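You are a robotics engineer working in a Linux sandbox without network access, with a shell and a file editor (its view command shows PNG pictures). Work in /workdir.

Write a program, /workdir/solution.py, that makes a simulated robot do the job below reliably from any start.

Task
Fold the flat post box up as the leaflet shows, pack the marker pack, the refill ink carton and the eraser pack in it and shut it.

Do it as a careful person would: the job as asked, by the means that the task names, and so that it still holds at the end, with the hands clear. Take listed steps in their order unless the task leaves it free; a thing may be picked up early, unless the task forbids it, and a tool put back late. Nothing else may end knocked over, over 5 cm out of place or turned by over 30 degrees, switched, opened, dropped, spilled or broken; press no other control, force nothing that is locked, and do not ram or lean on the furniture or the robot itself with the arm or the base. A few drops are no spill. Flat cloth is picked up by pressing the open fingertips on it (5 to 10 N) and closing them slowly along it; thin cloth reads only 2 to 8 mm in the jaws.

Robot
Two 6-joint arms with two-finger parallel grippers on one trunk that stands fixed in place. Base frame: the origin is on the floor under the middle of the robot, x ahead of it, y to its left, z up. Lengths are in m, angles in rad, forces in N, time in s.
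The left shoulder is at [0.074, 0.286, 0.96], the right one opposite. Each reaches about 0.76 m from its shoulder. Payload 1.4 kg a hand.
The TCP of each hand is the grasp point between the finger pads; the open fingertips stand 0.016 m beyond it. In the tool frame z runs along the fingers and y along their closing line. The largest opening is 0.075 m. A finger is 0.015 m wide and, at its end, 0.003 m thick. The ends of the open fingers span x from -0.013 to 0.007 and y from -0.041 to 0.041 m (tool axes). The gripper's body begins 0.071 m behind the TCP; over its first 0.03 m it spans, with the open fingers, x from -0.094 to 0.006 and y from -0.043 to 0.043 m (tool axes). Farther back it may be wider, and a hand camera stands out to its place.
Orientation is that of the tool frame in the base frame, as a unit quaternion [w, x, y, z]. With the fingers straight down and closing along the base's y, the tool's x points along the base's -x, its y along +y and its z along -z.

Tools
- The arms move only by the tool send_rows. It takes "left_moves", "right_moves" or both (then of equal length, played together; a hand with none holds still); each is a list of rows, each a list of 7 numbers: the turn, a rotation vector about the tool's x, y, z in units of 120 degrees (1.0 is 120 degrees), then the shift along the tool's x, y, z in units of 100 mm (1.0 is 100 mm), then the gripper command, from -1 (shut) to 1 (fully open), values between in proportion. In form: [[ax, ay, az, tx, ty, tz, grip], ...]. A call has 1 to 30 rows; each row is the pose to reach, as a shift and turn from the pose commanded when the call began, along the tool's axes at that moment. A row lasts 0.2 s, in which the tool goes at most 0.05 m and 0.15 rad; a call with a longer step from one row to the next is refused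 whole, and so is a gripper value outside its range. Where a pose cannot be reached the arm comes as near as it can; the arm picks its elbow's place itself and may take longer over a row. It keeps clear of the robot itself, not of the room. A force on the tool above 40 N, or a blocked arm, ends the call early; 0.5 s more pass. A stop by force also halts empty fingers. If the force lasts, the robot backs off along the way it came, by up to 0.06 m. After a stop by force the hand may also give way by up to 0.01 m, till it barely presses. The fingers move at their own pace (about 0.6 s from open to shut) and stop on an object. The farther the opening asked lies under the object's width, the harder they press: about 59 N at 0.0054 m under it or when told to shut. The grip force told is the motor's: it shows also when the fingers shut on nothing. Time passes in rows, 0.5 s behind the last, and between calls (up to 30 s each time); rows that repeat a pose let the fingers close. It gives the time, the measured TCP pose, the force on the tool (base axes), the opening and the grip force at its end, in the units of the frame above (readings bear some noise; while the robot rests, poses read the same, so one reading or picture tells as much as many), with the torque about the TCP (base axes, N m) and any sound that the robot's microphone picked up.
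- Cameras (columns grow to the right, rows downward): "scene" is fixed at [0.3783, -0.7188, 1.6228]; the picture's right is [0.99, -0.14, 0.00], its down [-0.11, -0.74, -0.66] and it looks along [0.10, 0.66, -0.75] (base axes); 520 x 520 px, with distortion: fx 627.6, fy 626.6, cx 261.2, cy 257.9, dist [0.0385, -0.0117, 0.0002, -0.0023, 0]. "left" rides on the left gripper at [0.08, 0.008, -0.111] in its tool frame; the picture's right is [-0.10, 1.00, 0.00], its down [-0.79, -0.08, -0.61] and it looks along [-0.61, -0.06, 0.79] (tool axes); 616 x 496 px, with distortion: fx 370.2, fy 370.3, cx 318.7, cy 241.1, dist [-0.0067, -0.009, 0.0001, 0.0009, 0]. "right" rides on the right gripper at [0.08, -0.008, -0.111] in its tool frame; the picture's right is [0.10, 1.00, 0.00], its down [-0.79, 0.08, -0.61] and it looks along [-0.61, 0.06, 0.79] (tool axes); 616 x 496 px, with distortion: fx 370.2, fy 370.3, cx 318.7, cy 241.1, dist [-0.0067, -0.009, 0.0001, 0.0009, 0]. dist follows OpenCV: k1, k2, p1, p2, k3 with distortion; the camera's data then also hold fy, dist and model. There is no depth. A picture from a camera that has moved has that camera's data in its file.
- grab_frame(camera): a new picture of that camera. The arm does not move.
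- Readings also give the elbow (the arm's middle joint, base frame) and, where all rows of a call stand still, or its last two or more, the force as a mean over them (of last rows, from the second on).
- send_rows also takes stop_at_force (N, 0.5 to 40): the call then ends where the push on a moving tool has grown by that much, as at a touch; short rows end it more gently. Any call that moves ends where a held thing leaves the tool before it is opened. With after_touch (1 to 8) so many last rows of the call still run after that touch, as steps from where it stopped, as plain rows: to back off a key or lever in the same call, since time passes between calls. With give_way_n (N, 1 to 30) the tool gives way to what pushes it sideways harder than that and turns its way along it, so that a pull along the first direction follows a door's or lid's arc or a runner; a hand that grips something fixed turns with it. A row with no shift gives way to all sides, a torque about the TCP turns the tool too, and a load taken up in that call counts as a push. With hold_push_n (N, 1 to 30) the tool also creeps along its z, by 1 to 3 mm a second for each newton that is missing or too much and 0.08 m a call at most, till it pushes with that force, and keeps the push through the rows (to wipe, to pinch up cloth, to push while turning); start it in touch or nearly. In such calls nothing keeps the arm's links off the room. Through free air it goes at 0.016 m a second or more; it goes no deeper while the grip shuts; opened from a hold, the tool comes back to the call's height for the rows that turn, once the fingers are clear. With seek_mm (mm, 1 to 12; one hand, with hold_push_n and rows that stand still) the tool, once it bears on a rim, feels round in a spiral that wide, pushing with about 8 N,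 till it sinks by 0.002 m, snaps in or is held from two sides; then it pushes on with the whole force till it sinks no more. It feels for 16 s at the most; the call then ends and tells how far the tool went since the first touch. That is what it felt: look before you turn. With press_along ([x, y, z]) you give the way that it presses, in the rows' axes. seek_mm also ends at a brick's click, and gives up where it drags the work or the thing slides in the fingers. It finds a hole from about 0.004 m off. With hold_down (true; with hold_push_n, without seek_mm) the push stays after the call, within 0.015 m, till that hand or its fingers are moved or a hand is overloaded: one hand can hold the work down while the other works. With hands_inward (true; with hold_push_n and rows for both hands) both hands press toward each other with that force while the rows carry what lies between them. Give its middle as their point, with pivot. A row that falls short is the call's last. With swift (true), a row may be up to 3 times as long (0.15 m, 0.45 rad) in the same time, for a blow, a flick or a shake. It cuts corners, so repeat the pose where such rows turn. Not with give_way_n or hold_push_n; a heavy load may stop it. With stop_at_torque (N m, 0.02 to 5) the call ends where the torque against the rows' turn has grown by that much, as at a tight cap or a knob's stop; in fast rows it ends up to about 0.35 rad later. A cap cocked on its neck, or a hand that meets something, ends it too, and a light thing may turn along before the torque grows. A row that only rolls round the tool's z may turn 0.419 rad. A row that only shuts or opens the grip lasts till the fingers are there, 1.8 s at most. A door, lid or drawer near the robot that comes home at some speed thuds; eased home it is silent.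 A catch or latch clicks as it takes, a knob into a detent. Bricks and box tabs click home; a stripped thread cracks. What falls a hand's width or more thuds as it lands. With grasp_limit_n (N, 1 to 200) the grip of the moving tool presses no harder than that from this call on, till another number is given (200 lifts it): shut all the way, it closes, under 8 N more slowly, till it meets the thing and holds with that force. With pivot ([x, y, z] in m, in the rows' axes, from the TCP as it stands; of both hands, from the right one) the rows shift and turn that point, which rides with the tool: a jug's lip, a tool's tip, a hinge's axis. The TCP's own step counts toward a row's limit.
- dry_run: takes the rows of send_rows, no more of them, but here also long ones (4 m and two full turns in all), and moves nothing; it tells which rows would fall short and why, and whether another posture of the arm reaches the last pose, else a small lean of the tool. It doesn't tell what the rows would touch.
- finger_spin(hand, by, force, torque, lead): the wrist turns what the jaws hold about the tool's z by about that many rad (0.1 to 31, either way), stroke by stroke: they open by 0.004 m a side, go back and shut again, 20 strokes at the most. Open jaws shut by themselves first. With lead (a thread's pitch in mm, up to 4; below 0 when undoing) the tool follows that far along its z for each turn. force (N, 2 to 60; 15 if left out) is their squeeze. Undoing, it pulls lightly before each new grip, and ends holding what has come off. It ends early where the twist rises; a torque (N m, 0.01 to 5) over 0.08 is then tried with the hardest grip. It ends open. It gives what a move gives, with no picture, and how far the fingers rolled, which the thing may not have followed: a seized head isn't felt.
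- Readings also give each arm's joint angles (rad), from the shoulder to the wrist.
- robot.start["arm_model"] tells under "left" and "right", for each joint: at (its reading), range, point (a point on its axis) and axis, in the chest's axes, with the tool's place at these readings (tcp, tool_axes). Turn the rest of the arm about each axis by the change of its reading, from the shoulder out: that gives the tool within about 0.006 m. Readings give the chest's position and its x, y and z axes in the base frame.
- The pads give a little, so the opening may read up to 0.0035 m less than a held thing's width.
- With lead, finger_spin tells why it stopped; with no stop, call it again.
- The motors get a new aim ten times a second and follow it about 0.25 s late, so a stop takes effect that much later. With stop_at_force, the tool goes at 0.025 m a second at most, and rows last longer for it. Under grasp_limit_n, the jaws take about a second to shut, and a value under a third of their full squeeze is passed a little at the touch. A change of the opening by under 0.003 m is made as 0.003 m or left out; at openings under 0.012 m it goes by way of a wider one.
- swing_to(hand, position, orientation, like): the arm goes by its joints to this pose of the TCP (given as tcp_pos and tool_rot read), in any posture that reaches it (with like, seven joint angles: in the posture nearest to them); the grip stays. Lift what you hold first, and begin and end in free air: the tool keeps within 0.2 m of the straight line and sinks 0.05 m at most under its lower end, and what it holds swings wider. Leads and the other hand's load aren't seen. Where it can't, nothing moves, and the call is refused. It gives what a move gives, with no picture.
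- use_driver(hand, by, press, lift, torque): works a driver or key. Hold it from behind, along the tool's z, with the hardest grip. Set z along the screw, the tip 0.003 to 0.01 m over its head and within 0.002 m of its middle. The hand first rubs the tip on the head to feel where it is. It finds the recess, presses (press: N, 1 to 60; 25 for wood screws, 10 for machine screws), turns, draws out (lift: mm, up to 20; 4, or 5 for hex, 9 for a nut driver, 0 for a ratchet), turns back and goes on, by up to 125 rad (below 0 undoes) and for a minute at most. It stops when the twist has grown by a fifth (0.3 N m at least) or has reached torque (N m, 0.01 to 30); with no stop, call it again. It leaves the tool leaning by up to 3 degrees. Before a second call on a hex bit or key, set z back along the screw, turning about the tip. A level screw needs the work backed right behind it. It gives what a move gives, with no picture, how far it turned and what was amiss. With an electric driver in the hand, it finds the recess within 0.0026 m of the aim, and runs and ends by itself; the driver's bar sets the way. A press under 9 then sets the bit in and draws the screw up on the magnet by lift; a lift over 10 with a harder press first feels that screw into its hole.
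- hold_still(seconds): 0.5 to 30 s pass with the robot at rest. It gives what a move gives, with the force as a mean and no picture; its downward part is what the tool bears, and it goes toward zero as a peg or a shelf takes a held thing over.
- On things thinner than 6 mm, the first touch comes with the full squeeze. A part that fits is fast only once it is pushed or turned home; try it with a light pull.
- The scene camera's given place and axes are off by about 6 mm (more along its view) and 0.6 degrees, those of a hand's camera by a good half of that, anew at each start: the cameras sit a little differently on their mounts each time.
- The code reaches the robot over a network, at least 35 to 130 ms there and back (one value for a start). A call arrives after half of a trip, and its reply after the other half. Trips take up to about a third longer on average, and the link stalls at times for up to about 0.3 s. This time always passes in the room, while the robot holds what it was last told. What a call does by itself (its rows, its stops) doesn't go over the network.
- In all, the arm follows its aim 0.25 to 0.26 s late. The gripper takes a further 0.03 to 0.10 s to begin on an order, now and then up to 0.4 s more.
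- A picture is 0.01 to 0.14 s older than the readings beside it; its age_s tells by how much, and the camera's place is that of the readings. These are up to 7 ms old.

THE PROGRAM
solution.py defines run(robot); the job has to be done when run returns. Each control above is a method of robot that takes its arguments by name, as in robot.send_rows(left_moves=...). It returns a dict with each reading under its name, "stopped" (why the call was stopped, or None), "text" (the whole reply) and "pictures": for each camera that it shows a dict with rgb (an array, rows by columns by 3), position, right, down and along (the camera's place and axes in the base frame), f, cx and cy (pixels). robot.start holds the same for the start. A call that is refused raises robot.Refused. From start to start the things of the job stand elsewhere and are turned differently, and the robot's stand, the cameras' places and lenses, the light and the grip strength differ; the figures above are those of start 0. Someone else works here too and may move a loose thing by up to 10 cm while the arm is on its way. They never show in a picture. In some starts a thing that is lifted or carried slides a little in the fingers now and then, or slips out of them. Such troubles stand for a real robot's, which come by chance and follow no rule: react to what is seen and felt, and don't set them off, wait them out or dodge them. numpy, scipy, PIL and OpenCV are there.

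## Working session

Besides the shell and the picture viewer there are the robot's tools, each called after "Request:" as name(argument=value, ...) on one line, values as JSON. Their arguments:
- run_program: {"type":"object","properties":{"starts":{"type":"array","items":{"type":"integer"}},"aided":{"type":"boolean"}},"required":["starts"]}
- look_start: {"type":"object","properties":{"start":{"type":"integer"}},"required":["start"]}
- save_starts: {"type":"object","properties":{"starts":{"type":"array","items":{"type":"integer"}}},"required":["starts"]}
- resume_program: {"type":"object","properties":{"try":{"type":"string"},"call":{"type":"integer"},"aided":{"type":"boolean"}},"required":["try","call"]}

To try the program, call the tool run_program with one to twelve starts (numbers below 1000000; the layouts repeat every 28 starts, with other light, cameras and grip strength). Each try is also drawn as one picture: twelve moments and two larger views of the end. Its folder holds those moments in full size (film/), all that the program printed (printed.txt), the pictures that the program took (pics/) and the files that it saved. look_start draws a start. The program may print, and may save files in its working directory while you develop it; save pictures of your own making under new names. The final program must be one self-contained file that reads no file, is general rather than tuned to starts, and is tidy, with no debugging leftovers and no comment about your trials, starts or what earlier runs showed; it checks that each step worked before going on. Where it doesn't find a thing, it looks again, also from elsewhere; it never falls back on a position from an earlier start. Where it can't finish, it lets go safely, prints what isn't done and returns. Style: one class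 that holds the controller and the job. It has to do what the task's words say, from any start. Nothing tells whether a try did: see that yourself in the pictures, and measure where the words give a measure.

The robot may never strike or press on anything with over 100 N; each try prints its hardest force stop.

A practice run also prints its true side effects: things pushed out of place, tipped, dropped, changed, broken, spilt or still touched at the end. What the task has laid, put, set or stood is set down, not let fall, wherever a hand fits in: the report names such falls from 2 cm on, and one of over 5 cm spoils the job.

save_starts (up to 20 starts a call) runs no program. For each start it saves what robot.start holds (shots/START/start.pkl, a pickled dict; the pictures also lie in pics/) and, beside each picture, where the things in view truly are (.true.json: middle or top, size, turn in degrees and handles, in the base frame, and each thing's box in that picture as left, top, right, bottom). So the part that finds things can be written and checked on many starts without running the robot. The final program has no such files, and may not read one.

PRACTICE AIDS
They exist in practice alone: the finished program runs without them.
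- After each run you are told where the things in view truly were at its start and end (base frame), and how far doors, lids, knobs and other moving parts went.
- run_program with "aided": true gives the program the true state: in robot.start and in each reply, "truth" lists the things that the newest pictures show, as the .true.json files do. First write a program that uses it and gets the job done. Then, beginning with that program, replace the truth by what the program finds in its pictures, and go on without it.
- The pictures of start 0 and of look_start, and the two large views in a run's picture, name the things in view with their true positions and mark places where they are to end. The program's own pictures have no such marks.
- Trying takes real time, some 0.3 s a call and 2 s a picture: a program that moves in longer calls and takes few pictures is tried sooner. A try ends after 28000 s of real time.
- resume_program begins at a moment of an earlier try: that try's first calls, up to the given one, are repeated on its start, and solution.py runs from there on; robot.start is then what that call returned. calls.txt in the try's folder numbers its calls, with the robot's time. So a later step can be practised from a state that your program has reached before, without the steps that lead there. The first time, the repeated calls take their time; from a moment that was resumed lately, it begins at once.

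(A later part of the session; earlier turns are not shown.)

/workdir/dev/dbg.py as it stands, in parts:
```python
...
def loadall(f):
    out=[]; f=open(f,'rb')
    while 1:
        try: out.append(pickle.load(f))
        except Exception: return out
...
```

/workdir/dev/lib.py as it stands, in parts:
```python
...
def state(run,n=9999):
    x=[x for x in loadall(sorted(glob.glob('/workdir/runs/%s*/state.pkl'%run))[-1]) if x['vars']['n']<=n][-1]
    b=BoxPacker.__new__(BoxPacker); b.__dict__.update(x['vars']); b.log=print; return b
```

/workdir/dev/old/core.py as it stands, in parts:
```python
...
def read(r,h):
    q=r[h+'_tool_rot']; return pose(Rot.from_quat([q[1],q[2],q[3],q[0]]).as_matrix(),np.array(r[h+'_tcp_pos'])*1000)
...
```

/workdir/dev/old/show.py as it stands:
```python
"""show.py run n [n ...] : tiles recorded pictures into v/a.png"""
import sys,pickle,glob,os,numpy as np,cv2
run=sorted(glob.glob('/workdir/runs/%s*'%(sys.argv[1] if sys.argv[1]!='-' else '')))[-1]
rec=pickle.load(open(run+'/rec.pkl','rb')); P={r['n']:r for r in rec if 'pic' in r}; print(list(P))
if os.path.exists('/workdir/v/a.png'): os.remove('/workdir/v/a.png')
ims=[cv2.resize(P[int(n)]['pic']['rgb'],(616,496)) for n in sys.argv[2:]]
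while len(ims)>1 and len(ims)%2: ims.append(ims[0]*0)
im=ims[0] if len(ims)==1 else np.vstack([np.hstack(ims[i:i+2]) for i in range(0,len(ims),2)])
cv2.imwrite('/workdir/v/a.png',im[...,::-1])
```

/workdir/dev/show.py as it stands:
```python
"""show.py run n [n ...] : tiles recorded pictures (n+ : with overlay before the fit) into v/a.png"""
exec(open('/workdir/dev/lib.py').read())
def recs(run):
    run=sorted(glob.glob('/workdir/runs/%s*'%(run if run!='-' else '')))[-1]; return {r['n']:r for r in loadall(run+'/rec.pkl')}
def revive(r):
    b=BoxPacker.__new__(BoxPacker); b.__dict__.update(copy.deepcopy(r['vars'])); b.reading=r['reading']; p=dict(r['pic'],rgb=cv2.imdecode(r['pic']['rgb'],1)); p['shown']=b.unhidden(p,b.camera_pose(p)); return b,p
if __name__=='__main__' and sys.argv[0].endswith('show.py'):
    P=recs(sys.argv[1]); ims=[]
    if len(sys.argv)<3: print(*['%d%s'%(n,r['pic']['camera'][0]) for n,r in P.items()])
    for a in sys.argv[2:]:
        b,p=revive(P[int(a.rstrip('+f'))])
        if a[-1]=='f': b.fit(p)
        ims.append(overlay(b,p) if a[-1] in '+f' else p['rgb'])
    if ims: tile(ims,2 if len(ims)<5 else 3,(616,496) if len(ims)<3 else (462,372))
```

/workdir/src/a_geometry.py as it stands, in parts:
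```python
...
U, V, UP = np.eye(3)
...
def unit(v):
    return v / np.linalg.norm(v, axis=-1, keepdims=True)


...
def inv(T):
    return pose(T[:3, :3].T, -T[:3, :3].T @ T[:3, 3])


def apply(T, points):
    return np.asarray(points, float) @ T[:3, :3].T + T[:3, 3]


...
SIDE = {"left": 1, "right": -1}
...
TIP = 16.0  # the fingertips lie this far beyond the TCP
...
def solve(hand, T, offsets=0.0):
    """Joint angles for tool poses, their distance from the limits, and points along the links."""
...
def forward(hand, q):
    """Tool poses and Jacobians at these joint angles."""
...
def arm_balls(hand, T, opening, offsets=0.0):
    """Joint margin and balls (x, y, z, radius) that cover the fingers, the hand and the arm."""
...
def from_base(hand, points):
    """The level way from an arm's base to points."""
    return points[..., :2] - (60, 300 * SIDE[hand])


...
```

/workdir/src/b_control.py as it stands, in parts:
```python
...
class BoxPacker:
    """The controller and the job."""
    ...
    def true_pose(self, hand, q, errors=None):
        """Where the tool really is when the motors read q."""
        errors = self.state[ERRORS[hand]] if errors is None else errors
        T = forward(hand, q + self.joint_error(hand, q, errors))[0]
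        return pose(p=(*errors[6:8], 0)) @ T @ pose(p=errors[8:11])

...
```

```bash
cd /workdir; for s in 60 35 36 37 38 39 40 41; do echo "=== $s: $(tail -1 runs/106_start$s/log.txt | cut -c1-100)  carries $(grep -c '^carry' runs/106_start$s/log.txt) refinds $(grep -c REFIND runs/106_start$s/log.txt)"; grep '==' runs/106_start$s/log.txt | sed 's/^[0-9]* == //' | uniq -c | awk '$1>1' | tr -s ' ' | tr '\n' ';'; echo; grep -E '##|NO WAY|REFUSED|FAILED' runs/106_start$s/log.txt | grep -v 'spot' | cut -c1-170; awk '/== shut/{f=1} f' runs/106_start$s/log.txt | grep -E "half|slid |look|catch|tuck|home| in " | sed 's/ F \[[^]]*\]//g' | cut -c1-150; done
```

```text
=== 60: The box is folded, packed and shut.  carries 10 refinds 5
 2 left side; 2 front; 2 back;
  ## 308 ['heard: click, click']
507 half l [ 21.  -44.2  78.1] w0/38N r [-63.3  32.5  51.2] w6/0N [447. -37. 123.] back=91 top=87 inner=92 lid=50
512 slid l [ 17.6 -43.6  78.8] w0/38N r [-63.9  32.3  51.1] w6/0N [447. -38. 123.] 
box slid [455.8 -45.1 123.2]
515 look r 0.47  [-1. -7.  0.] inner=98(92) lid=56(53) flap=55?(45)
520 catch r [-35.9 -38.9 105.1] w55/0N [446. -37. 123.] back=89 lid=64 flap=61
533 tuck r [-31.1 -39.7  55.3] w55/2N [445. -36. 122.] back=87 lid=88 flap=98 rw=92 rbe=89
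539 home r [-54.6 -37.9  48.5] w66/1N [452. -46. 118.] 
546 spot marker r FAILED in [30.  4. 12.] 1 0
546 spot refill r FAILED in [-18.  40.  14.] 0 0
546 spot eraser r FAILED in [-20. -29.  11.] 0 0
548 look s 0.81  [ 9. -2. -0.] back=89 lid=94 flap=84 lw=92 rw=92
550 look r 0.78  [ 8. -4. -0.] inner=98(92) back=89(88) lid=95(96) flap=84(84) lw=92(92) rw=92
=== 35: The box is folded, packed and shut.  carries 16 refinds 5
 2 front; 2 back;
  ## 306 ['heard: click, click']
539 half l [40.4 11.8 77. ] w0/41N r [-55.5   4.   52.4] w7/0N [402. 134. 101.] back=91 rbe=90 lid=41
544 slid l [27.4 10.6 78.2] w0/41N r [-55.7   4.4  51.4] w7/0N [402. 134. 101.] 
box slid [392.2 136.4  99.3]
547 look r 0.56  [-12.  -1.  -4.] lid=54(53) flap=52(56) rbe=82(90)
552 catch r [-30.3  25.3 104.4] w55/0N [401. 136. 100.] lid=61 flap=69
570 tuck r [-21.4  28.9  56.9] w55/1N [400. 136.  99.] back=87 lbe=89 lid=86 flap=97
576 home r [-44.3  29.6  49.3] w66/0N [403. 116. 101.] lid=96 flap=84
584 look s 0.73  [-8.  1. -0.] back=88(88) lid=96 flap=84 lw=92 rw=92
586 look l 0.81  [-8. -1. -0.] back=87(88) lid=96(96) flap=84(84) lw=94(93) rw=92
=== 36: The box is folded, packed and shut.  carries 12 refinds 7
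 2 front; 2 back; 4 refill ink carton; 2 eraser pack;
  ## 255 ['heard: click, click']
420 look s 0.00 FAILED [ 3.  0. -1.] 
444 look s 0.00 FAILED [ 5.  1. -0.] 
  ## 502 ['stopped in row 18 (left hand): the held thing left the tool; the commanded pose is now the measured one']
597 look s 0.00 FAILED [-17.  -4. -10.] back=88(88) lid=96? flap=84 lw=92 rw=92
556 half l [32.7 41.5 74.2] w0/40N r [-58.5  32.4  53.4] w8/0N [455. 179. 113.] back=91 rbe=90 lid=50
561 slid l [25.7 41.1 76.1] w0/39N r [-58.9  32.6  53.1] w7/0N [455. 179. 113.] 
box slid [456.3 175.6 112.1]
564 look r 0.61  [ -7. -14.  -0.] lid=44(54) flap=51(55)
569 catch r [-38.4  66.   99.6] w55/0N [455. 179. 113.] lid=62 flap=67
583 tuck r [-23.8  78.9  57. ] w55/1N [456. 177. 114.] back=87 lid=86 lw=92 flap=91
589 home r [-45.4  81.2  49.5] w66/0N [465. 168. 123.] 
595 spot refill l FAILED in [-17.  23.  14.] 2 0
597 look s 0.00 FAILED [-17.  -4. -10.] back=88(88) lid=96? flap=84 lw=92 rw=92
599 look l 0.78  [ 2. -2. -1.] back=87(88) lid=95(96) flap=80?(84) lw=93(92) rw=92
=== 37: The box is folded, packed and shut.  carries 10 refinds 6
 2 front; 2 back;
  ## 107 ['right hand out of reach, approached as far as the arm can: row 21 (row 21: the arm would meet the other arm; s']
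  ## 108 ['stopped in row 4 (left hand): the arm was blocked (hand on something outside); the commanded pose is now the m']
  ## 109 ['left hand out of reach, approached as far as the arm can: row 2 (row 2: the arm would meet the other arm; shor', 'right hand out of reach, approached as far as
  ## 111 ['right hand out of reach, approached as far as the arm can: row 1 (row 1: the arm would meet the other arm; sho']
  ## 112 ['left hand out of reach, approached as far as the arm can: row 1 (row 1: the arm would meet the other arm; shor']
  ## 113 ['right hand out of reach, approached as far as the arm can: row 1 (row 1: the arm would meet the other arm; sho']
  ## 114 ['left hand out of reach, approached as far as the arm can: row 12 (row 12: the arm would meet the other arm; sh']
  ## 277 ['heard: click, click']
486 half l [41.7  6.5 80.1] w0/36N r [-62.3 -36.   48.3] w8/0N [356.  13.  61.] back=91 lid=32
491 slid l [34.5  7.2 77.7] w0/36N r [-62.1 -36.   48.2] w8/0N [356.  13.  61.] 
box slid [347.2  22.7  58.8]
494 look r 0.53  [-13.   3.   0.] lid=42(46) flap=56?(57)
499 catch r [-32.2  12.8 102.2] w55/0N [356.  13.  61.] lid=60 flap=67
514 tuck r [-29.   15.6  65.9] w56/3N [357.  14.  61.] back=85 lid=75 flap=84
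522 tuck r [-25.3  14.5  56.6] w55/1N [357.  14.  61.] lid=83 flap=93
528 home r [-71.2  15.7  46.3] w66/0N [355.  12.  61.] lid=96 flap=84
534 spot refill l FAILED in [-19.  38.  14.] 1 0
536 look s 0.79  [-4. -0.  0.] back=87 lid=96 flap=84 lw=92 rw=92
538 look l 0.79  [-5. -1.  0.] back=87(88) lid=96(96) flap=84(84) lw=92(95) rw=92
=== 38: The box is folded, packed and shut.  carries 12 refinds 6
 2 front; 2 back; 2 shut;
  ## 285 ['heard: click, click']
  ## 384 ['stopped in row 6 (left hand): the held thing left the tool; the commanded pose is now the measured one']
508 look r 0.00 FAILED [ 3. 35. -0.] back=89(70) lid=56(16) flap=58?(57)
500 half l [52.5  2.8 66.8] w0/44N r [-55.5 -42.5  53.2] w7/0N [361.  31.  83.] back=91 rbe=96 top=82 inner=98 lbe=97 lid=29
505 slid l [55.6  2.7 65.9] w0/44N r [-55.1 -42.5  53. ] w7/0N [361.  30.  84.] lid=24
box slid [360.3  39.   81.7]
508 look r 0.00 FAILED [ 3. 35. -0.] back=89(70) lid=56(16) flap=58?(57)
512 look s 0.55  [ 5. 25.  0.] back=34? lid=43? flap=51(57) lw=87(96) rw=88
514 look l 0.72  [ 3. -1. -0.] back=47(48) lid=14(13) flap=57(57) lw=95(96) rw=93(95)
531 half l [33.3 -1.6 76.6] w0/43N r [-56.2 -41.2  53.6] w8/0N [356.  -5.  82.] rbe=92 lbe=92 lid=50
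536 slid l [23.5 -1.7 79.2] w0/43N r [-56.3 -40.9  53.2] w8/0N [356.  -5.  82.] 
box slid [358.6  -5.3  81.9]
539 look r 0.69  [ 2. -2.  0.] lid=56(56) flap=47(44)
544 catch r [-31.3  -2.6 103.9] w55/0N [356.  -5.  82.] lid=60 flap=64
557 tuck r [-20.6   0.8  52.5] w55/1N [354.  -6.  81.] back=87 lid=87 lw=94 flap=99
563 home r [-65.6  -1.3  46.9] w65/0N [354.  -6.  81.] lid=96 flap=84
570 spot refill r FAILED in [-21.  37.  14.] 0 0
570 spot eraser r FAILED in [-20. -34.  11.] 1 0
572 look s 0.70  [ 0. -3. -1.] back=86 lid=94 flap=84 lw=92 rw=92
574 look r 0.80  [ 1. -2.  0.] back=88(88) lid=95(96) flap=84(84) lw=92(94) rw=92
=== 39: The box is folded, packed and shut.  carries 10 refinds 5
 2 front; 2 back; 2 marker pack; 2 refill ink carton;
  ## 264 ['heard: click, click']
  ## 325 ['stopped in row 6 (left hand): the held thing left the tool; the commanded pose is now the measured one']
  ## 427 ['stopped in row 13 (right hand): the held thing left the tool; the commanded pose is now the measured one']
503 half l [36.2 49.5 75.6] w0/44N r [-49.9  42.4  51.1] w6/0N [534.  96. 108.] top=82 inner=98 back=91 rbe=90 lid=52
508 slid l [32.9 50.9 74.8] w0/44N r [-51.1  42.2  51.1] w6/0N [534.  96. 108.] 
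box slid [526.8  96.  108. ]
511 look r 0.62  [-6. -0. -0.] lid=56(55) flap=52(51)
516 catch r [-27.3  58.7 101.5] w55/0N [533.  97. 108.] lid=64 flap=63
534 tuck r [-17.6  62.3  58.6] w55/2N [529.  92. 103.] back=87 lbe=89 lid=85 flap=96
540 home r [-46.1  59.9  46.5] w66/0N [534.  81. 109.] lid=96 flap=84
546 spot refill l FAILED in [-15.  33.  14.] 2 0
548 look s 0.79  [-5. -2. -0.] back=85 lid=99 flap=84 lw=92 rw=92
550 look l 0.79  [-5. -1.  0.] back=86(88) lid=96(96) flap=84(84) lw=93(91) rw=92
=== 40: The box is folded, packed and shut.  carries 8 refinds 5
 2 front; 2 back; 2 eraser pack;
  ## 269 ['heard: click, click']
494 half l [29.9 10.3 76.4] w0/41N r [-59.9  53.8  53.7] w7/0N [449.  60. 104.] back=91 rbe=90 lid=46
499 slid l [19.5 11.2 77.9] w0/41N r [-59.8  53.8  54. ] w7/0N [449.  60. 104.] 
box slid [ 441.7   53.8 -256.2]
502 look r 0.47  [-15.  -4.  -0.] lid=57(54) flap=55?(53)
507 catch r [-30.9  27.5 102.6] w55/1N [449.  60. 104.] lid=66 flap=60
522 tuck r [-24.8  29.6  53.1] w55/1N [447.  65. 103.] back=87 lbe=89 lid=88 flap=101
528 home r [-64.1  28.8  46.9] w65/0N [448.  60. 104.] lid=96 flap=84
536 look s 0.80  [-6. -5. -0.] back=87 lid=96 flap=84 lw=92 rw=92
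538 look l 0.76  [-6. -5. -0.] back=87(88) lid=96(96) flap=84(84) lw=92(93) rw=92
=== 41: The box is folded, packed and shut.  carries 9 refinds 5
 2 front; 2 back;
  ## 106 ['right hand out of reach, approached as far as the arm can: row 23 (row 23: the arm would meet the other arm; s']
  ## 107 ['right hand out of reach, approached as far as the arm can: row 1 (row 1: the arm would meet the other arm; sho']
  ## 271 ['stopped in row 9 (left hand): the held thing left the tool; the commanded pose is now the measured one']
  ## 281 ['heard: click, click']
493 half l [33.7 12.4 76.1] w0/44N r [-57.8   8.7  52. ] w7/0N [377.   5.  88.] back=91 lid=47
498 slid l [24.  14.4 76.7] w0/44N r [-58.5   8.6  51.9] w7/0N [377.   5.  88.] 
box slid [365.2   5.8  86.9]
501 look r 0.68  [-7. -3. -0.] top=83(78) lid=55(55) flap=52(51)
506 catch r [-30.8  10.6 102.1] w55/0N [377.   5.  88.] lid=61 flap=65
518 tuck r [-23.   11.9  55.3] w55/1N [376.   5.  87.] back=87 rbe=90 lbe=89 lid=85 lw=92 flap=96
524 home r [-62.5  11.5  46. ] w66/0N [376.   1.  88.] lid=96 flap=84
532 look s 0.58  [ 0. -2.  1.] back=88 lid=81 flap=80? lw=92 rw=92
534 look r 0.81  [-5. -3. -0.] back=88(88) lid=97(96) flap=84(84) lw=92(92) rw=92(91)
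```

```bash
cd /workdir; python dev/lg.py 106:36 395 550 | cut -c1-700; python dev/lg.py 106:39 405 495| cut -c1-700; python dev/lg.py 106:40 440 490| cut -c1-700
```

```text
### 106_start36 395 spot refill r [0 -5 0]
carry to [456 233 113] left 16 0
refill ink carton l[0 -.6 -.8] @405 407 spot refill l [4 -8 -0] 410 reach [2 -2.7 9.3] [450 231 113] |lower l [-22 38 8] w25/14N 418 REFIND <420 s 0.00 FAILED [3 0 -1] > 422 spot refill l [5 -2 -1] in [-19 50 14] -1 0 422 spot marker l [4 -2 1] in [32 10 12] -1 0 424 spot refill l [10 -2 -1] in [-19 50 14] -1 0
refill ink carton l[0 -.4 -.9] @427 429 spot refill l [28 7 -1] in [-19 50 14] -1 0 431 spot refill l [22 7 -0] in [-19 50 14] -1 0 434 reach [3.5 0.5 6.3] [451 230 114] |lower l [-26 31 11] w26/11N 442 REFIND <444 s 0.00 FAILED [5 1 -0] > 446 spot refill l [6 -4 -1] in [-22 53 14] 1 0 446 spot marker l [5 -3 0] in [33 9 12] -1 0 448 spot refill l [14 -2 -6] in [-22 53 14] 1 0
refill ink carton l[0 -.6 -.8] @451 453 spot refill l FAILED in [-22 53 14] 1 0 457 spot refill l [12 -2 -0] in [-22 53 14] 1 0
carry to [428 251 149] left 16 0
refill ink carton l[0 .1 -1] @466 468 spot refill l [15 10 -4] in [-23 53 14] 1 0 470 spot refill l [15 16 0] in [-23 53 14] 1 0 473 reach [1.8 0.2 7.6] [422 253 150] |lower l [-22 37 10] w25/14N 482 REFIND 487 spot refill l [4 -2 -0] in [-18 20 14] 2 0 487 spot marker l [6 -3 -1] in [32 9 12] 0 0 490 spot eraser r [-2 -6 -0]
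eraser pack l[0 -.6 -.8] @494 496 spot eraser l [6 -8 0] 498 spot eraser l [7 -6 0] 501 reach [2.3 2.1 18.4] [421 252 149] # 502 (left hand): the held thing left the tool 508 spot eraser r [0 -6 -0] 508 DRAW left 581.5518033675074 58.45677175170049 514 spot eraser l [3 -6 -1]
eraser pack l[0 -.6 -.8] @517 519 spot eraser l [4 -8 -1] 522 reach [1.1 -2 7.7] [421 252 149] |lower l [-29 -46 21] w33/15N 530 REFIND 534 spot refill l [4 -3 -0] in [-17 21 14] 3 0 534 spot eraser l [11 -7 16] in [-15 -40 24] 1 23 534 spot marker l [6 -2 -0] in [34 9 12] 0 0
carry to [458 171 112] left 16 0
lid l[-.6 0 -.8] [-55.5 40] [.6 -.5 -.6] @548

### 106_start39 |lower r [30 7 10] w41/15N 411 REFIND 415 spot marker l [-6 0 -0] in [23 -1 12] 0 0 418 spot refill r [-8 0 1]
refill ink carton r[0 -.4 -.9] @421 423 spot refill r [-8 -2 0] 426 reach [1.6 1.4 8.7] [434 100 144] # 427 (right hand): the held thing left the tool 432 spot refill r [-8 -2 2]
refill ink carton r[0 -.6 -.8] @435 437 spot refill r [-10 0 0] 440 reach [-0.8 0.2 6.9] [434 100 144] |lower r [-14 39 12] w25/15N 448 REFIND 452 spot marker l [-8 1 1] in [23 0 12] -1 0 452 spot refill l [-5 -1 -3] in [-19 32 14] 1 0 455 spot eraser r [-10 -2 0]
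eraser pack l[0 -.6 -.8] @459 461 spot eraser l [-6 -3 -1] 464 reach [-0.2 -0.5 15.5] [434 100 144] |lower l [-12 -36 18] w35/11N 472 REFIND 476 spot eraser l [-2 -1 0] in [-15 -38 11] 2 0 476 spot marker l [-6 1 0] in [31 0 12] 2 0 476 spot refill l [-6 0 0] in [-16 31 14] 1 0
carry to [532 99 108] left 16 3
lid l[-.6 0 -.8] [-55.5 40] [.6 -.5 -.6] @493

### 106_start40 442 reach [2.1 1.6 14] [443 12 -173] 448 spot eraser r [-10 -10 -1]
eraser pack r[0 -.6 -.8] @451 453 spot eraser r [-9 -10 -1] 456 reach [-0.9 -3.7 6] [443 12 -173] |lower r [-13 -28 15] w33/13N 464 REFIND 469 spot eraser l [-4 -8 -2] in [-19 -41 11] -2 0 469 spot refill l [-4 -8 1] in [-18 36 14] -1 0 469 spot marker l [-4 -7 -0] in [30 2 12] 0 0
carry to [440 55 -257] left 16 0
lid l[-.6 0 -.8] [-55.5 40] [.6 -.5 -.6] @484
```

```bash
cd /workdir; python dev/lg.py 106:37 95 135 | cut -c1-1500; python dev/lg.py 106:41 95 125| cut -c1-900; grep -A6 "^ *## 384" runs/106_start38/log.txt | cut -c1-200;  grep -B6 -A8 "## 271" runs/106_start41/log.txt | cut -c1-200
```

```text
### 106_start37 <96 l 0.86 [-3 -6 0] lbe=-1(-39)> @102 # 107 right arm would meet the other arm; s # 108 (left hand): the arm was blocked (hand on something outside) # 109 left arm would meet the other arm # 111 right arm would meet the other arm # 112 left arm would meet the other arm
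carry to [353 200 -75] left 16 0 # 113 right arm would meet the other arm # 114 left arm would meet the other arm 114 REFIND
carry to [423 150 94] left 16 0
left back ear l[0 0 -1] [-145 60] [.6 -.1 -.8] @134

### 106_start41 <95 l 0.87 [-2 -3 1] rbe=4(-41)> @101 # 106 right arm would meet the other arm; s # 107 right arm would meet the other arm
right back ear r[.2 .1 -1] [-85 60] [.2 -.4 -.9] @117
carry to [413 125 88] left 16 0
  ## 384 ['stopped in row 6 (left hand): the held thing left the tool; the commanded pose is now the measured one']
390 bend l [174.8 -60.6  23.4] F [ 0 -2  2] w74/1N [503.  36. 155.] lid=3 rw=85 lw=96
393 press l [177.2 -45.3   6. ] F [-4  1 18] w20/1N [503.  36. 155.] lid=0 rw=172
395 look l 0.71  [ 2. -1.  0.] back=8 lid=1(5) rw=93(95)
395 REFIND
399 look s 0.78  [ 3. -3.  0.] lbe=92 rbe=94
401 look l 0.79  [ 2. -1. -0.] lbe=93(92) rbe=92(91)
252 squeeze r [-66.4 -17.1  11.9] F [ 4  6 -2] w9/38N [450. 178.  -7.] top=74 front=90 inner=107
255 look l 0.78  [-6.  0.  0.] 
258 land l [-66.9  55.9  54.7] F [-1 -1  6] w5/2N [449. 178.  -8.] 
261 seat l [-67.5  56.   51.5] F [-1 -1 10] w6/4N r [-66.6 -17.1  12.7] F [ 3  4 -2] w13/0N [449. 178.  -8.] top=76 inner=103
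265 seat l [-67.1  56.1  51.2] F [ 1  0 12] w6/5N r [-65.9 -17.7  12.1] F [ 3  5 -2] w13/0N [449. 178.  -8.] 
269 seat l [-68.1  56.   50.3] F [ 0 -1 17] w6/5N r [-66.7 -18.1  11.4] F [ 4  4 -2] w13/0N [449. 177.  -8.] 
  ## 271 ['stopped in row 9 (left hand): the held thing left the tool; the commanded pose is now the measured one']
274 look l 0.78  [-6. -0. -0.] top=72(79) inner=108(101)
277 land l [-73.3  56.2  53.8] F [-4 -2  9] w5/1N [447. 178.  -8.] 
280 seat l [-73.8  55.3  52.4] F [-2  0 11] w5/1N r [-65.8 -17.3  11.9] F [ 0  0 -1] w13/0N [447. 178.  -8.] inner=99
  ## 281 ['heard: click, click']
284 look r 0.78  [-6. -0. -0.] 
carry to [416. 103.  88.] left 16 0 
287 look l 0.81  [-6. -1. -0.] 
way back left [-0.2  0.  -1. ] [-15  92] [ 0.3  0.  -0.9]
```

```bash
cd /workdir; cat dev/gaps.py | head -30; sed -n '/ 96 look\|^96 look/,/^134/p' runs/106_start37/log.txt | cut -c1-260; sed -n '/^95 look/,/^117/p' runs/106_start41/log.txt | cut -c1-260;  sed -n 104,114p runs/106_start37/calls.txt
```

```text
"""gaps.py run from to : nearest balls of the two arms as measured"""
import sys
sys.argv[0]='x'
exec(open('/workdir/dev/show.py').read())
P=recs(sys.argv[1]); N=['f%d'%(i%5) for i in range(10)]+['b%d'%i for i in range(6)]+['l%d'%i for i in range(7)]
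for n in P:
    if not int(sys.argv[2])<=n<=int(sys.argv[3]): continue
    b,p=revive(P[n]); A,B=[arm_balls(h,b.box@b.tool(h),b.opening(h))[1] for h in SIDE]
    D=np.linalg.norm(A[:,None,:3]-B[:,:3],axis=-1)-A[:,None,3]-B[:,3]
    print(n,[(N[i//23],N[i%23],round(D.flat[i])) for i in np.argsort(D,None)[:3]],*[b.tool(h)[:3,2] for h in SIDE],'want',apply(inv(b.box)@b.true_pose('right',b.joints['right']),TIP*UP),'is',b.fingertips('right'),b.read_joints('right'))
96 look l 0.86  [-3. -6.  0.] lbe=-1(-39) rfe=-33?
101 look r 0.79  [-7. -2.  0.] lbe=-1(-39) rfe=-39(-38)
102 == right front ear
  ## 107 ['right hand out of reach, approached as far as the arm can: row 21 (row 21: the arm would meet the other arm; s']
  ## 108 ['stopped in row 4 (left hand): the arm was blocked (hand on something outside); the commanded pose is now the m']
  ## 109 ['left hand out of reach, approached as far as the arm can: row 2 (row 2: the arm would meet the other arm; shor', 'right hand out of reach, approached as far as the arm can: row 2 (row 2: the arm would meet the other arm; sho']
110 look r 0.72  [-8. -2. -0.] lbe=-1(-39)
  ## 111 ['right hand out of reach, approached as far as the arm can: row 1 (row 1: the arm would meet the other arm; sho']
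  ## 112 ['left hand out of reach, approached as far as the arm can: row 1 (row 1: the arm would meet the other arm; shor']
carry to [353. 200. -75.] left 16 0 
  ## 113 ['right hand out of reach, approached as far as the arm can: row 1 (row 1: the arm would meet the other arm; sho']
  ## 114 ['left hand out of reach, approached as far as the arm can: row 12 (row 12: the arm would meet the other arm; sh']
114 REFIND
119 look l 0.76  [-3. -1.  0.] lbe=-1(-39)
carry to [423. 150.  94.] left 16 0 
121 look l 0.75  [-3. -2.  0.] lbe=-1(-39)
126 look l 0.79  [-1.  2.  1.] lbe=-1(-39)
way left back ear left [ 0. -0. -1.] [-145   60] [ 0.6 -0.1 -0.8]
129 look r 0.71  [-3.  1.  0.] lbe=-1(-39)
133 look l 0.68  [-2. -2.  0.] lbe=-1(-39)
134 == left back ear
95 look l 0.87  [-2. -3.  1.] ls=88(93) rfe=-33? rbe=4(-41)
100 look r 0.79  [-5.  0.  0.] rfe=-41(-41) rbe=5(-41)
101 == right front ear
  ## 106 ['right hand out of reach, approached as far as the arm can: row 23 (row 23: the arm would meet the other arm; s']
  ## 107 ['right hand out of reach, approached as far as the arm can: row 1 (row 1: the arm would meet the other arm; sho']
108 look r 0.76  [-6.  1. -0.] 
way right back ear right [ 0.2  0.1 -1. ] [-85  60] [ 0.2 -0.4 -0.9]
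112 look l 0.70  [-4. -6.  0.] rbe=5(-41)
116 look r 0.65  [-4. -0. -0.] rbe=5(-41)
117 == right back ear
104 188.2 s send_rows
105 194.9 s send_rows
106 196.5 s send_rows
107 201.6 s send_rows
108 202.8 s send_rows
109 203.8 s send_rows
110 203.9 s grab_frame
111 207.3 s send_rows
112 208.1 s send_rows
113 216.0 s send_rows
114 219.1 s send_rows
```

```bash
cd /workdir; cat > /tmp/t5.py <<'E'
exec(open('/workdir/dev/lib.py').read())
N=['f%d'%(i%5) for i in range(10)]+['b%d'%i for i in range(6)]+['l%d'%i for i in range(8)]
for run,a,z in (('106_start37',103,115),('106_start41',102,109)):
  for x in loadall('/workdir/runs/%s/state.pkl'%run):
    v=x['vars']
    if a<=v['n']<=z:
        b=BoxPacker.__new__(BoxPacker); b.__dict__.update(v); o=[]
        for T in ({h:forward(h,x['q'][h])[0] for h in SIDE},b.sent):
            A,B=[arm_balls(h,T[h],b.effort[h][0])[1] for h in SIDE]
            D=np.linalg.norm(A[:,None,:3]-B[:,:3],axis=-1)-A[:,None,3]-B[:,3]
            o+=[[(N[i//24],N[i%24],round(D.flat[i])) for i in np.argsort(D,None)[:2]]]
        print(v['n'],*o,*[apply(inv(b.box)@b.true_pose(h,x['q'][h]),TIP*UP).round() for h in SIDE],b.effort['right'][0])
E
python /tmp/t5.py; grep -B3 "^95 look" runs/106_start41/log.txt | cut -c1-150; grep -B3 "^96 look" runs/106_start37/log.txt | cut -c1-150
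```

```text
103 [('l5', 'l0', 89), ('l4', 'l0', 100)] [('l5', 'l0', 76), ('l4', 'l0', 85)] [209.  58.   1.] [-79. -92.  40.] 75.0
104 [('l5', 'l0', 61), ('l6', 'l0', 73)] [('l5', 'l0', 48), ('l6', 'l0', 62)] [209.  59.   2.] [-104.  -66.   36.] 0.0
106 [('b4', 'f4', 54), ('b4', 'f4', 54)] [('b4', 'f4', 63), ('b4', 'f4', 63)] [209.  58.   2.] [ -7. -74.  36.] 0.0
107 [('l4', 'l0', 57), ('l5', 'l0', 57)] [('l4', 'l0', 35), ('l5', 'l0', 38)] [210.  58.   2.] [-61. -43.  37.] 24.0
109 [('l4', 'l0', 50), ('l5', 'l0', 52)] [('l4', 'l0', 40), ('l5', 'l0', 43)] [210.  58.   1.] [-61. -43.  49.] 30.0
109 [('l4', 'l0', 50), ('l5', 'l0', 52)] [('l4', 'l0', 40), ('l5', 'l0', 43)] [210.  58.   1.] [-61. -43.  49.] 30.0
110 [('l4', 'l0', 50), ('l5', 'l0', 52)] [('l4', 'l0', 37), ('l5', 'l0', 40)] [211.  60.   1.] [-60. -45.  47.] 30.0
111 [('l4', 'l0', 50), ('l5', 'l0', 52)] [('l4', 'l0', 37), ('l5', 'l0', 40)] [211.  60.   1.] [-60. -45.  47.] 75.0
112 [('l4', 'l0', 50), ('l5', 'l0', 52)] [('l4', 'l0', 42), ('l5', 'l0', 46)] [211.  60.   1.] [-60. -45.  47.] 75.0
113 [('l4', 'l0', 49), ('l5', 'l0', 51)] [('l4', 'l0', 42), ('l5', 'l0', 46)] [211.  60.   2.] [-60. -44.  49.] 75.0
114 [('b4', 'l0', 14), ('b4', 'l1', 50)] [('b4', 'l0', 21), ('b4', 'l1', 53)] [148.  62. 220.] [-61. -43.  49.] 75.0
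115 [('l7', 'l1', 261), ('l7', 'l0', 269)] [('l7', 'l1', 264), ('l7', 'l0', 271)] [-243.  353.  239.] [-61. -43.  49.] 75.0
102 [('l5', 'l0', 119), ('l6', 'l0', 134)] [('l5', 'l0', 111), ('l4', 'l0', 124)] [214.  60.   2.] [-71. -94.  37.] 75.0
103 [('l5', 'l0', 102), ('l6', 'l0', 106)] [('l5', 'l0', 90), ('l6', 'l0', 96)] [214.  60.   2.] [-98. -73.  32.] 0.0
105 [('l1', 'l0', 101), ('l2', 'l0', 103)] [('l2', 'l0', 94), ('l1', 'l0', 101)] [214.  59.   2.] [-18. -79.  32.] 0.0
106 [('l3', 'l0', 50), ('l4', 'l0', 51)] [('l4', 'l0', 32), ('l3', 'l0', 41)] [214.  59.   3.] [-56. -46.  71.] 24.0
107 [('l3', 'l0', 49), ('l4', 'l0', 49)] [('l4', 'l0', 32), ('l3', 'l0', 41)] [214.  59.   3.] [-56. -46.  74.] 30.0
108 [('l3', 'l0', 49), ('l4', 'l0', 49)] [('l4', 'l0', 29), ('l3', 'l0', 42)] [216.  61.   3.] [-56. -43.  73.] 30.0
109 [('l5', 'l7', 515), ('l6', 'l7', 515)] [('l5', 'l7', 515), ('l6', 'l7', 515)] [217.  60.   3.] [ -37. -592.  223.] 75.0
89 dwell r [  1.5 -44.   17.1] F [-2 -9 20] w34/6N [392.  52.  -9.] rfe=-77 rs=160 rbe=-77
91 look r 0.67  [-2.  1. -0.] ls=88(93) rs=92(93) rfe=-33?(-41) rbe=4(-41)
way right front ear right [-0.  0. -1.] [205  60] [ 0.4 -0.5 -0.8]
95 look l 0.87  [-2. -3.  1.] ls=88(93) rfe=-33? rbe=4(-41)
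89 dwell r [ 31.9 -44.3  17.1] F [-3 -8 15] w34/4N [411. 127. -15.] rfe=-74 rs=160 rbe=-74
91 look r 0.72  [-1. -3. -0.] lbe=-1(-39) rs=95(93) rfe=-33?(-38) rbe=-40(-38)
way right front ear right [-0.2  0.1 -1. ] [205  60] [ 0.4 -0.2 -0.9]
96 look l 0.86  [-3. -6.  0.] lbe=-1(-39) rfe=-33?
```

```bash
cd /workdir; cat > /tmp/t6.py <<'E'
exec(open('/workdir/dev/lib.py').read())
N=['f%d'%(i%5) for i in range(10)]+['b%d'%i for i in range(6)]+['l%d'%i for i in range(8)]
out=[]
for f in sorted(glob.glob('/workdir/runs/*/state.pkl')):
    if int(f.split('/')[-2][:3])<98: continue
    L=open(f[:-9]+'log.txt').read(); bad={int(m) for m in re.findall(r'## (\d+) .*meet the other arm',L)}
    try:
      for x in loadall(f):
        v=x['vars']; out.append((f.split('/')[-2],v['n'],v['n'] in bad,{h:v['sent'][h] for h in SIDE},{h:v['effort'][h][0] for h in SIDE},x['q']))
    except Exception as e: print(e)
pickle.dump(out,open('/tmp/sent.pkl','wb'))
E
python /tmp/t6.py; cat > /tmp/t7.py <<'E'
exec(open('/workdir/dev/lib.py').read())
N=['f%d'%(i%5) for i in range(10)]+['b%d'%i for i in range(6)]+['l%d'%i for i in range(8)]
S=pickle.load(open('/tmp/sent.pkl','rb')); best={}; last=None
for run,n,bad,T,o,q in S:
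    A,B=[arm_balls(h,T[h],o[h])[1] for h in SIDE]
    D=np.linalg.norm(A[:,None,:3]-B[:,:3],axis=-1)-A[:,None,3]-B[:,3]; i=D.argmin(); a,c=i//24,i%24
    if bad:
        if last!=(run,round(D.min()/5)):
            # direction of the other ball in the wrist's frame
            h,w,x=('right',B[16],A[a]) if c==16 else ('left',A[16],B[c]); out=unit(np.r_[from_base(h,w),0]); d=unit(x[:3]-w[:3])
            print(run,n,[(N[i//24],N[i%24],round(D.flat[i])) for i in np.argsort(D,None)[:2]],np.round([d@out,d@np.cross(UP,out),d[2]],1),solve(h,T[h])[0].round(1)); last=(run,round(D.min()/5))
    elif D.min()<45: best.setdefault((N[a],N[c]),[]).append(round(D.min()))
for k,v in sorted(best.items()): print(k,sorted(v)[:6],len(v),end=' | ')
E
python /tmp/t7.py
```

```text
104_start23 328 [('l5', 'l0', 5), ('b0', 'f4', 8)] [-0.1  0.4  0.9] [1.1 0.9 1.2 0.4 2.  0.6]
105_start32 47 [('l4', 'l0', 20), ('l3', 'l0', 21)] [0.8 0.4 0.4] [ 0.9  1.   1.   1.1  1.7 -0.5]
105_start33 150 [('l4', 'l0', 24), ('l3', 'l0', 26)] [0.8 0.2 0.6] [ 1.   0.9  1.   1.1  1.6 -0.8]
105_start33 278 [('l5', 'l1', 4), ('l5', 'l0', 7)] [-0.9 -0.3  0.2] [0.3 0.9 1.  1.4 2.  1.4]
106_start37 107 [('l4', 'l0', 35), ('l5', 'l0', 38)] [0.9 0.2 0.4] [ 1.   0.9  1.2  0.7  1.4 -0.3]
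106_start37 109 [('l4', 'l0', 40), ('l5', 'l0', 43)] [0.8 0.3 0.5] [ 1.   0.9  1.2  0.8  1.4 -0.3]
106_start37 111 [('l4', 'l0', 37), ('l5', 'l0', 40)] [0.9 0.3 0.4] [ 1.   0.9  1.2  0.8  1.4 -0.3]
106_start37 112 [('l4', 'l0', 42), ('l5', 'l0', 46)] [0.8 0.3 0.5] [ 0.9  0.9  1.2  0.8  1.4 -0.3]
106_start37 114 [('b4', 'l0', 21), ('b4', 'l1', 53)] [ 0.5 -0.3  0.8] [ 0.9  0.9  1.2  0.8  1.4 -0.3]
106_start41 106 [('l4', 'l0', 32), ('l3', 'l0', 41)] [0.9 0.3 0.4] [ 0.9  0.8  1.3  1.   1.6 -0.4]
('b0', 'f0') [-8, -6, -3, 3, 3, 9] 94 | ('b0', 'f1') [-2, -2, 0, 4, 7, 7] 35 | ('b0', 'f2') [12, 12, 14, 18, 22, 28] 10 | ('b0', 'f4') [10, 10, 12, 15, 17, 17] 54 | ('b0', 'l0') [6, 6, 9, 11, 34, 35] 18 | ('b1', 'b4') [-10, -10, -8, -8, -7, -5] 38 | ('b1', 'f0') [20, 24, 29, 31, 41] 5 | ('b1', 'f1') [18, 33, 36] 3 | ('b1', 'f2') [8, 8, 10, 14, 19, 23] 17 | ('b1', 'f3') [35, 36, 39, 43] 4 | ('b1', 'f4') [11, 17, 26, 28, 30, 33] 7 | ('b1', 'l0') [36, 36, 37, 39, 39, 39] 9 | ('b1', 'l2') [41, 41, 41] 3 | ('b3', 'f4') [36, 38, 38, 39, 39, 40] 12 | ('b3', 'l0') [29, 34, 44] 3 | ('b4', 'b1') [10, 10, 13, 14, 16, 17] 12 | ('b4', 'b4') [37, 37, 38, 40, 40, 41] 11 | ('b4', 'f2') [8, 10, 27, 33] 4 | ('b4', 'f4') [27, 34, 38, 38, 38, 38] 16 | ('b4', 'l0') [9, 11, 14, 16, 16, 16] 48 | ('b4', 'l1') [12, 12, 14, 15, 16, 18] 28 | ('b4', 'l2') [39, 39] 2 | ('b5', 'f4') [16, 28] 2 | ('f0', 'b0') [32, 34, 34, 34, 34, 35] 9 | ('f0', 'b1') [15, 24] 2 | ('f0', 'f0') [-3, -1, 2, 3, 6, 10] 16 | ('f0', 'f1') [11, 21, 38, 40, 40, 43] 6 | ('f0', 'f4') [11, 12, 14, 14, 15, 15] 66 | ('f0', 'l0') [37, 44] 2 | ('f1', 'f0') [-2, -1, 0, 1, 2, 3] 52 | ('f1', 'f1') [12] 1 | ('f1', 'f2') [37, 37] 2 | ('f1', 'f4') [17, 17, 17, 19, 19, 19] 22 | ('f2', 'f0') [-5, -5, -1, 5, 11, 27] 35 | ('f2', 'f1') [42, 42] 2 | ('f2',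 'l0') [10, 10, 14, 20, 25, 32] 16 | ('f3', 'b1') [37, 45] 2 | ('f3', 'f0') [8, 8, 10, 12, 13, 13] 116 | ('f3', 'f4') [36] 1 | ('f3', 'l0') [15, 16, 17, 20, 22, 25] 31 | ('f4', 'b0') [28, 28, 37, 38] 4 | ('f4', 'b1') [15, 37] 2 | ('f4', 'b4') [0, 1, 4, 7, 10] 5 | ('f4', 'f0') [6, 11, 12, 19, 19, 20] 15 | ('f4', 'f1') [36, 39, 43, 44] 4 | ('f4', 'f2') [23, 23, 28, 32, 32, 37] 6 | ('f4', 'f3') [22, 22, 24, 26, 31] 5 | ('f4', 'l0') [7, 7, 9, 12, 12, 12] 66 | ('f4', 'l1') [30, 30, 40, 44, 45, 45] 6 | ('l0', 'b0') [10, 11, 13, 14, 16, 16] 51 | ('l0', 'b1') [1, 15, 15, 28, 28] 5 | ('l0', 'b3') [21, 21, 22, 25, 25, 27] 8 | ('l0', 'b4') [10, 13, 14, 16, 16, 19] 20 | ('l0', 'b5') [13, 16, 20, 32, 34, 38] 6 | ('l0', 'f1') [23, 26, 33, 33, 34, 35] 29 | ('l0', 'f2') [13, 14, 14, 15, 15, 15] 137 | ('l0', 'f3') [19, 29, 30, 34, 39, 39] 6 | ('l0', 'f4') [12, 13, 17, 17, 18, 18] 24 | ('l0', 'l0') [23] 1 | ('l0', 'l1') [24, 24, 24, 24, 25, 28] 9 | ('l0', 'l2') [22, 36, 39, 39, 41, 41] 8 | ('l0', 'l3') [37, 37] 2 | ('l0', 'l5') [32, 40, 40] 3 | ('l0', 'l6') [30, 33, 34] 3 | ('l1', 'f4') [20, 29, 33, 35, 36, 38] 8 | ('l1', 'l0') [22, 22, 23, 25, 25, 27] 17 | ('l2', 'f4') [31] 1 | ('l2', 'l0') [13, 13, 13, 14, 16, 18] 43 | ('l3', 'l0') [8, 14, 19, 20, 20, 21] 19 | ('l4', 'l0') [23, 25, 25, 29, 37] 5 | ('l5', 'l0') [5, 21, 21, 43] 4 | ('l5', 'l1') [4, 32] 2 | ('l5', 'l2') [24, 32, 36, 39, 40, 44] 7 | ('l6', 'l0') [40, 41, 41] 3 | ('l6', 'l1') [24, 24, 29, 33, 34, 37] 7 | ('l6', 'l2') [28] 1 | ('l7', 'l0') [18, 18, 19, 35, 35, 35] 9 | 
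```

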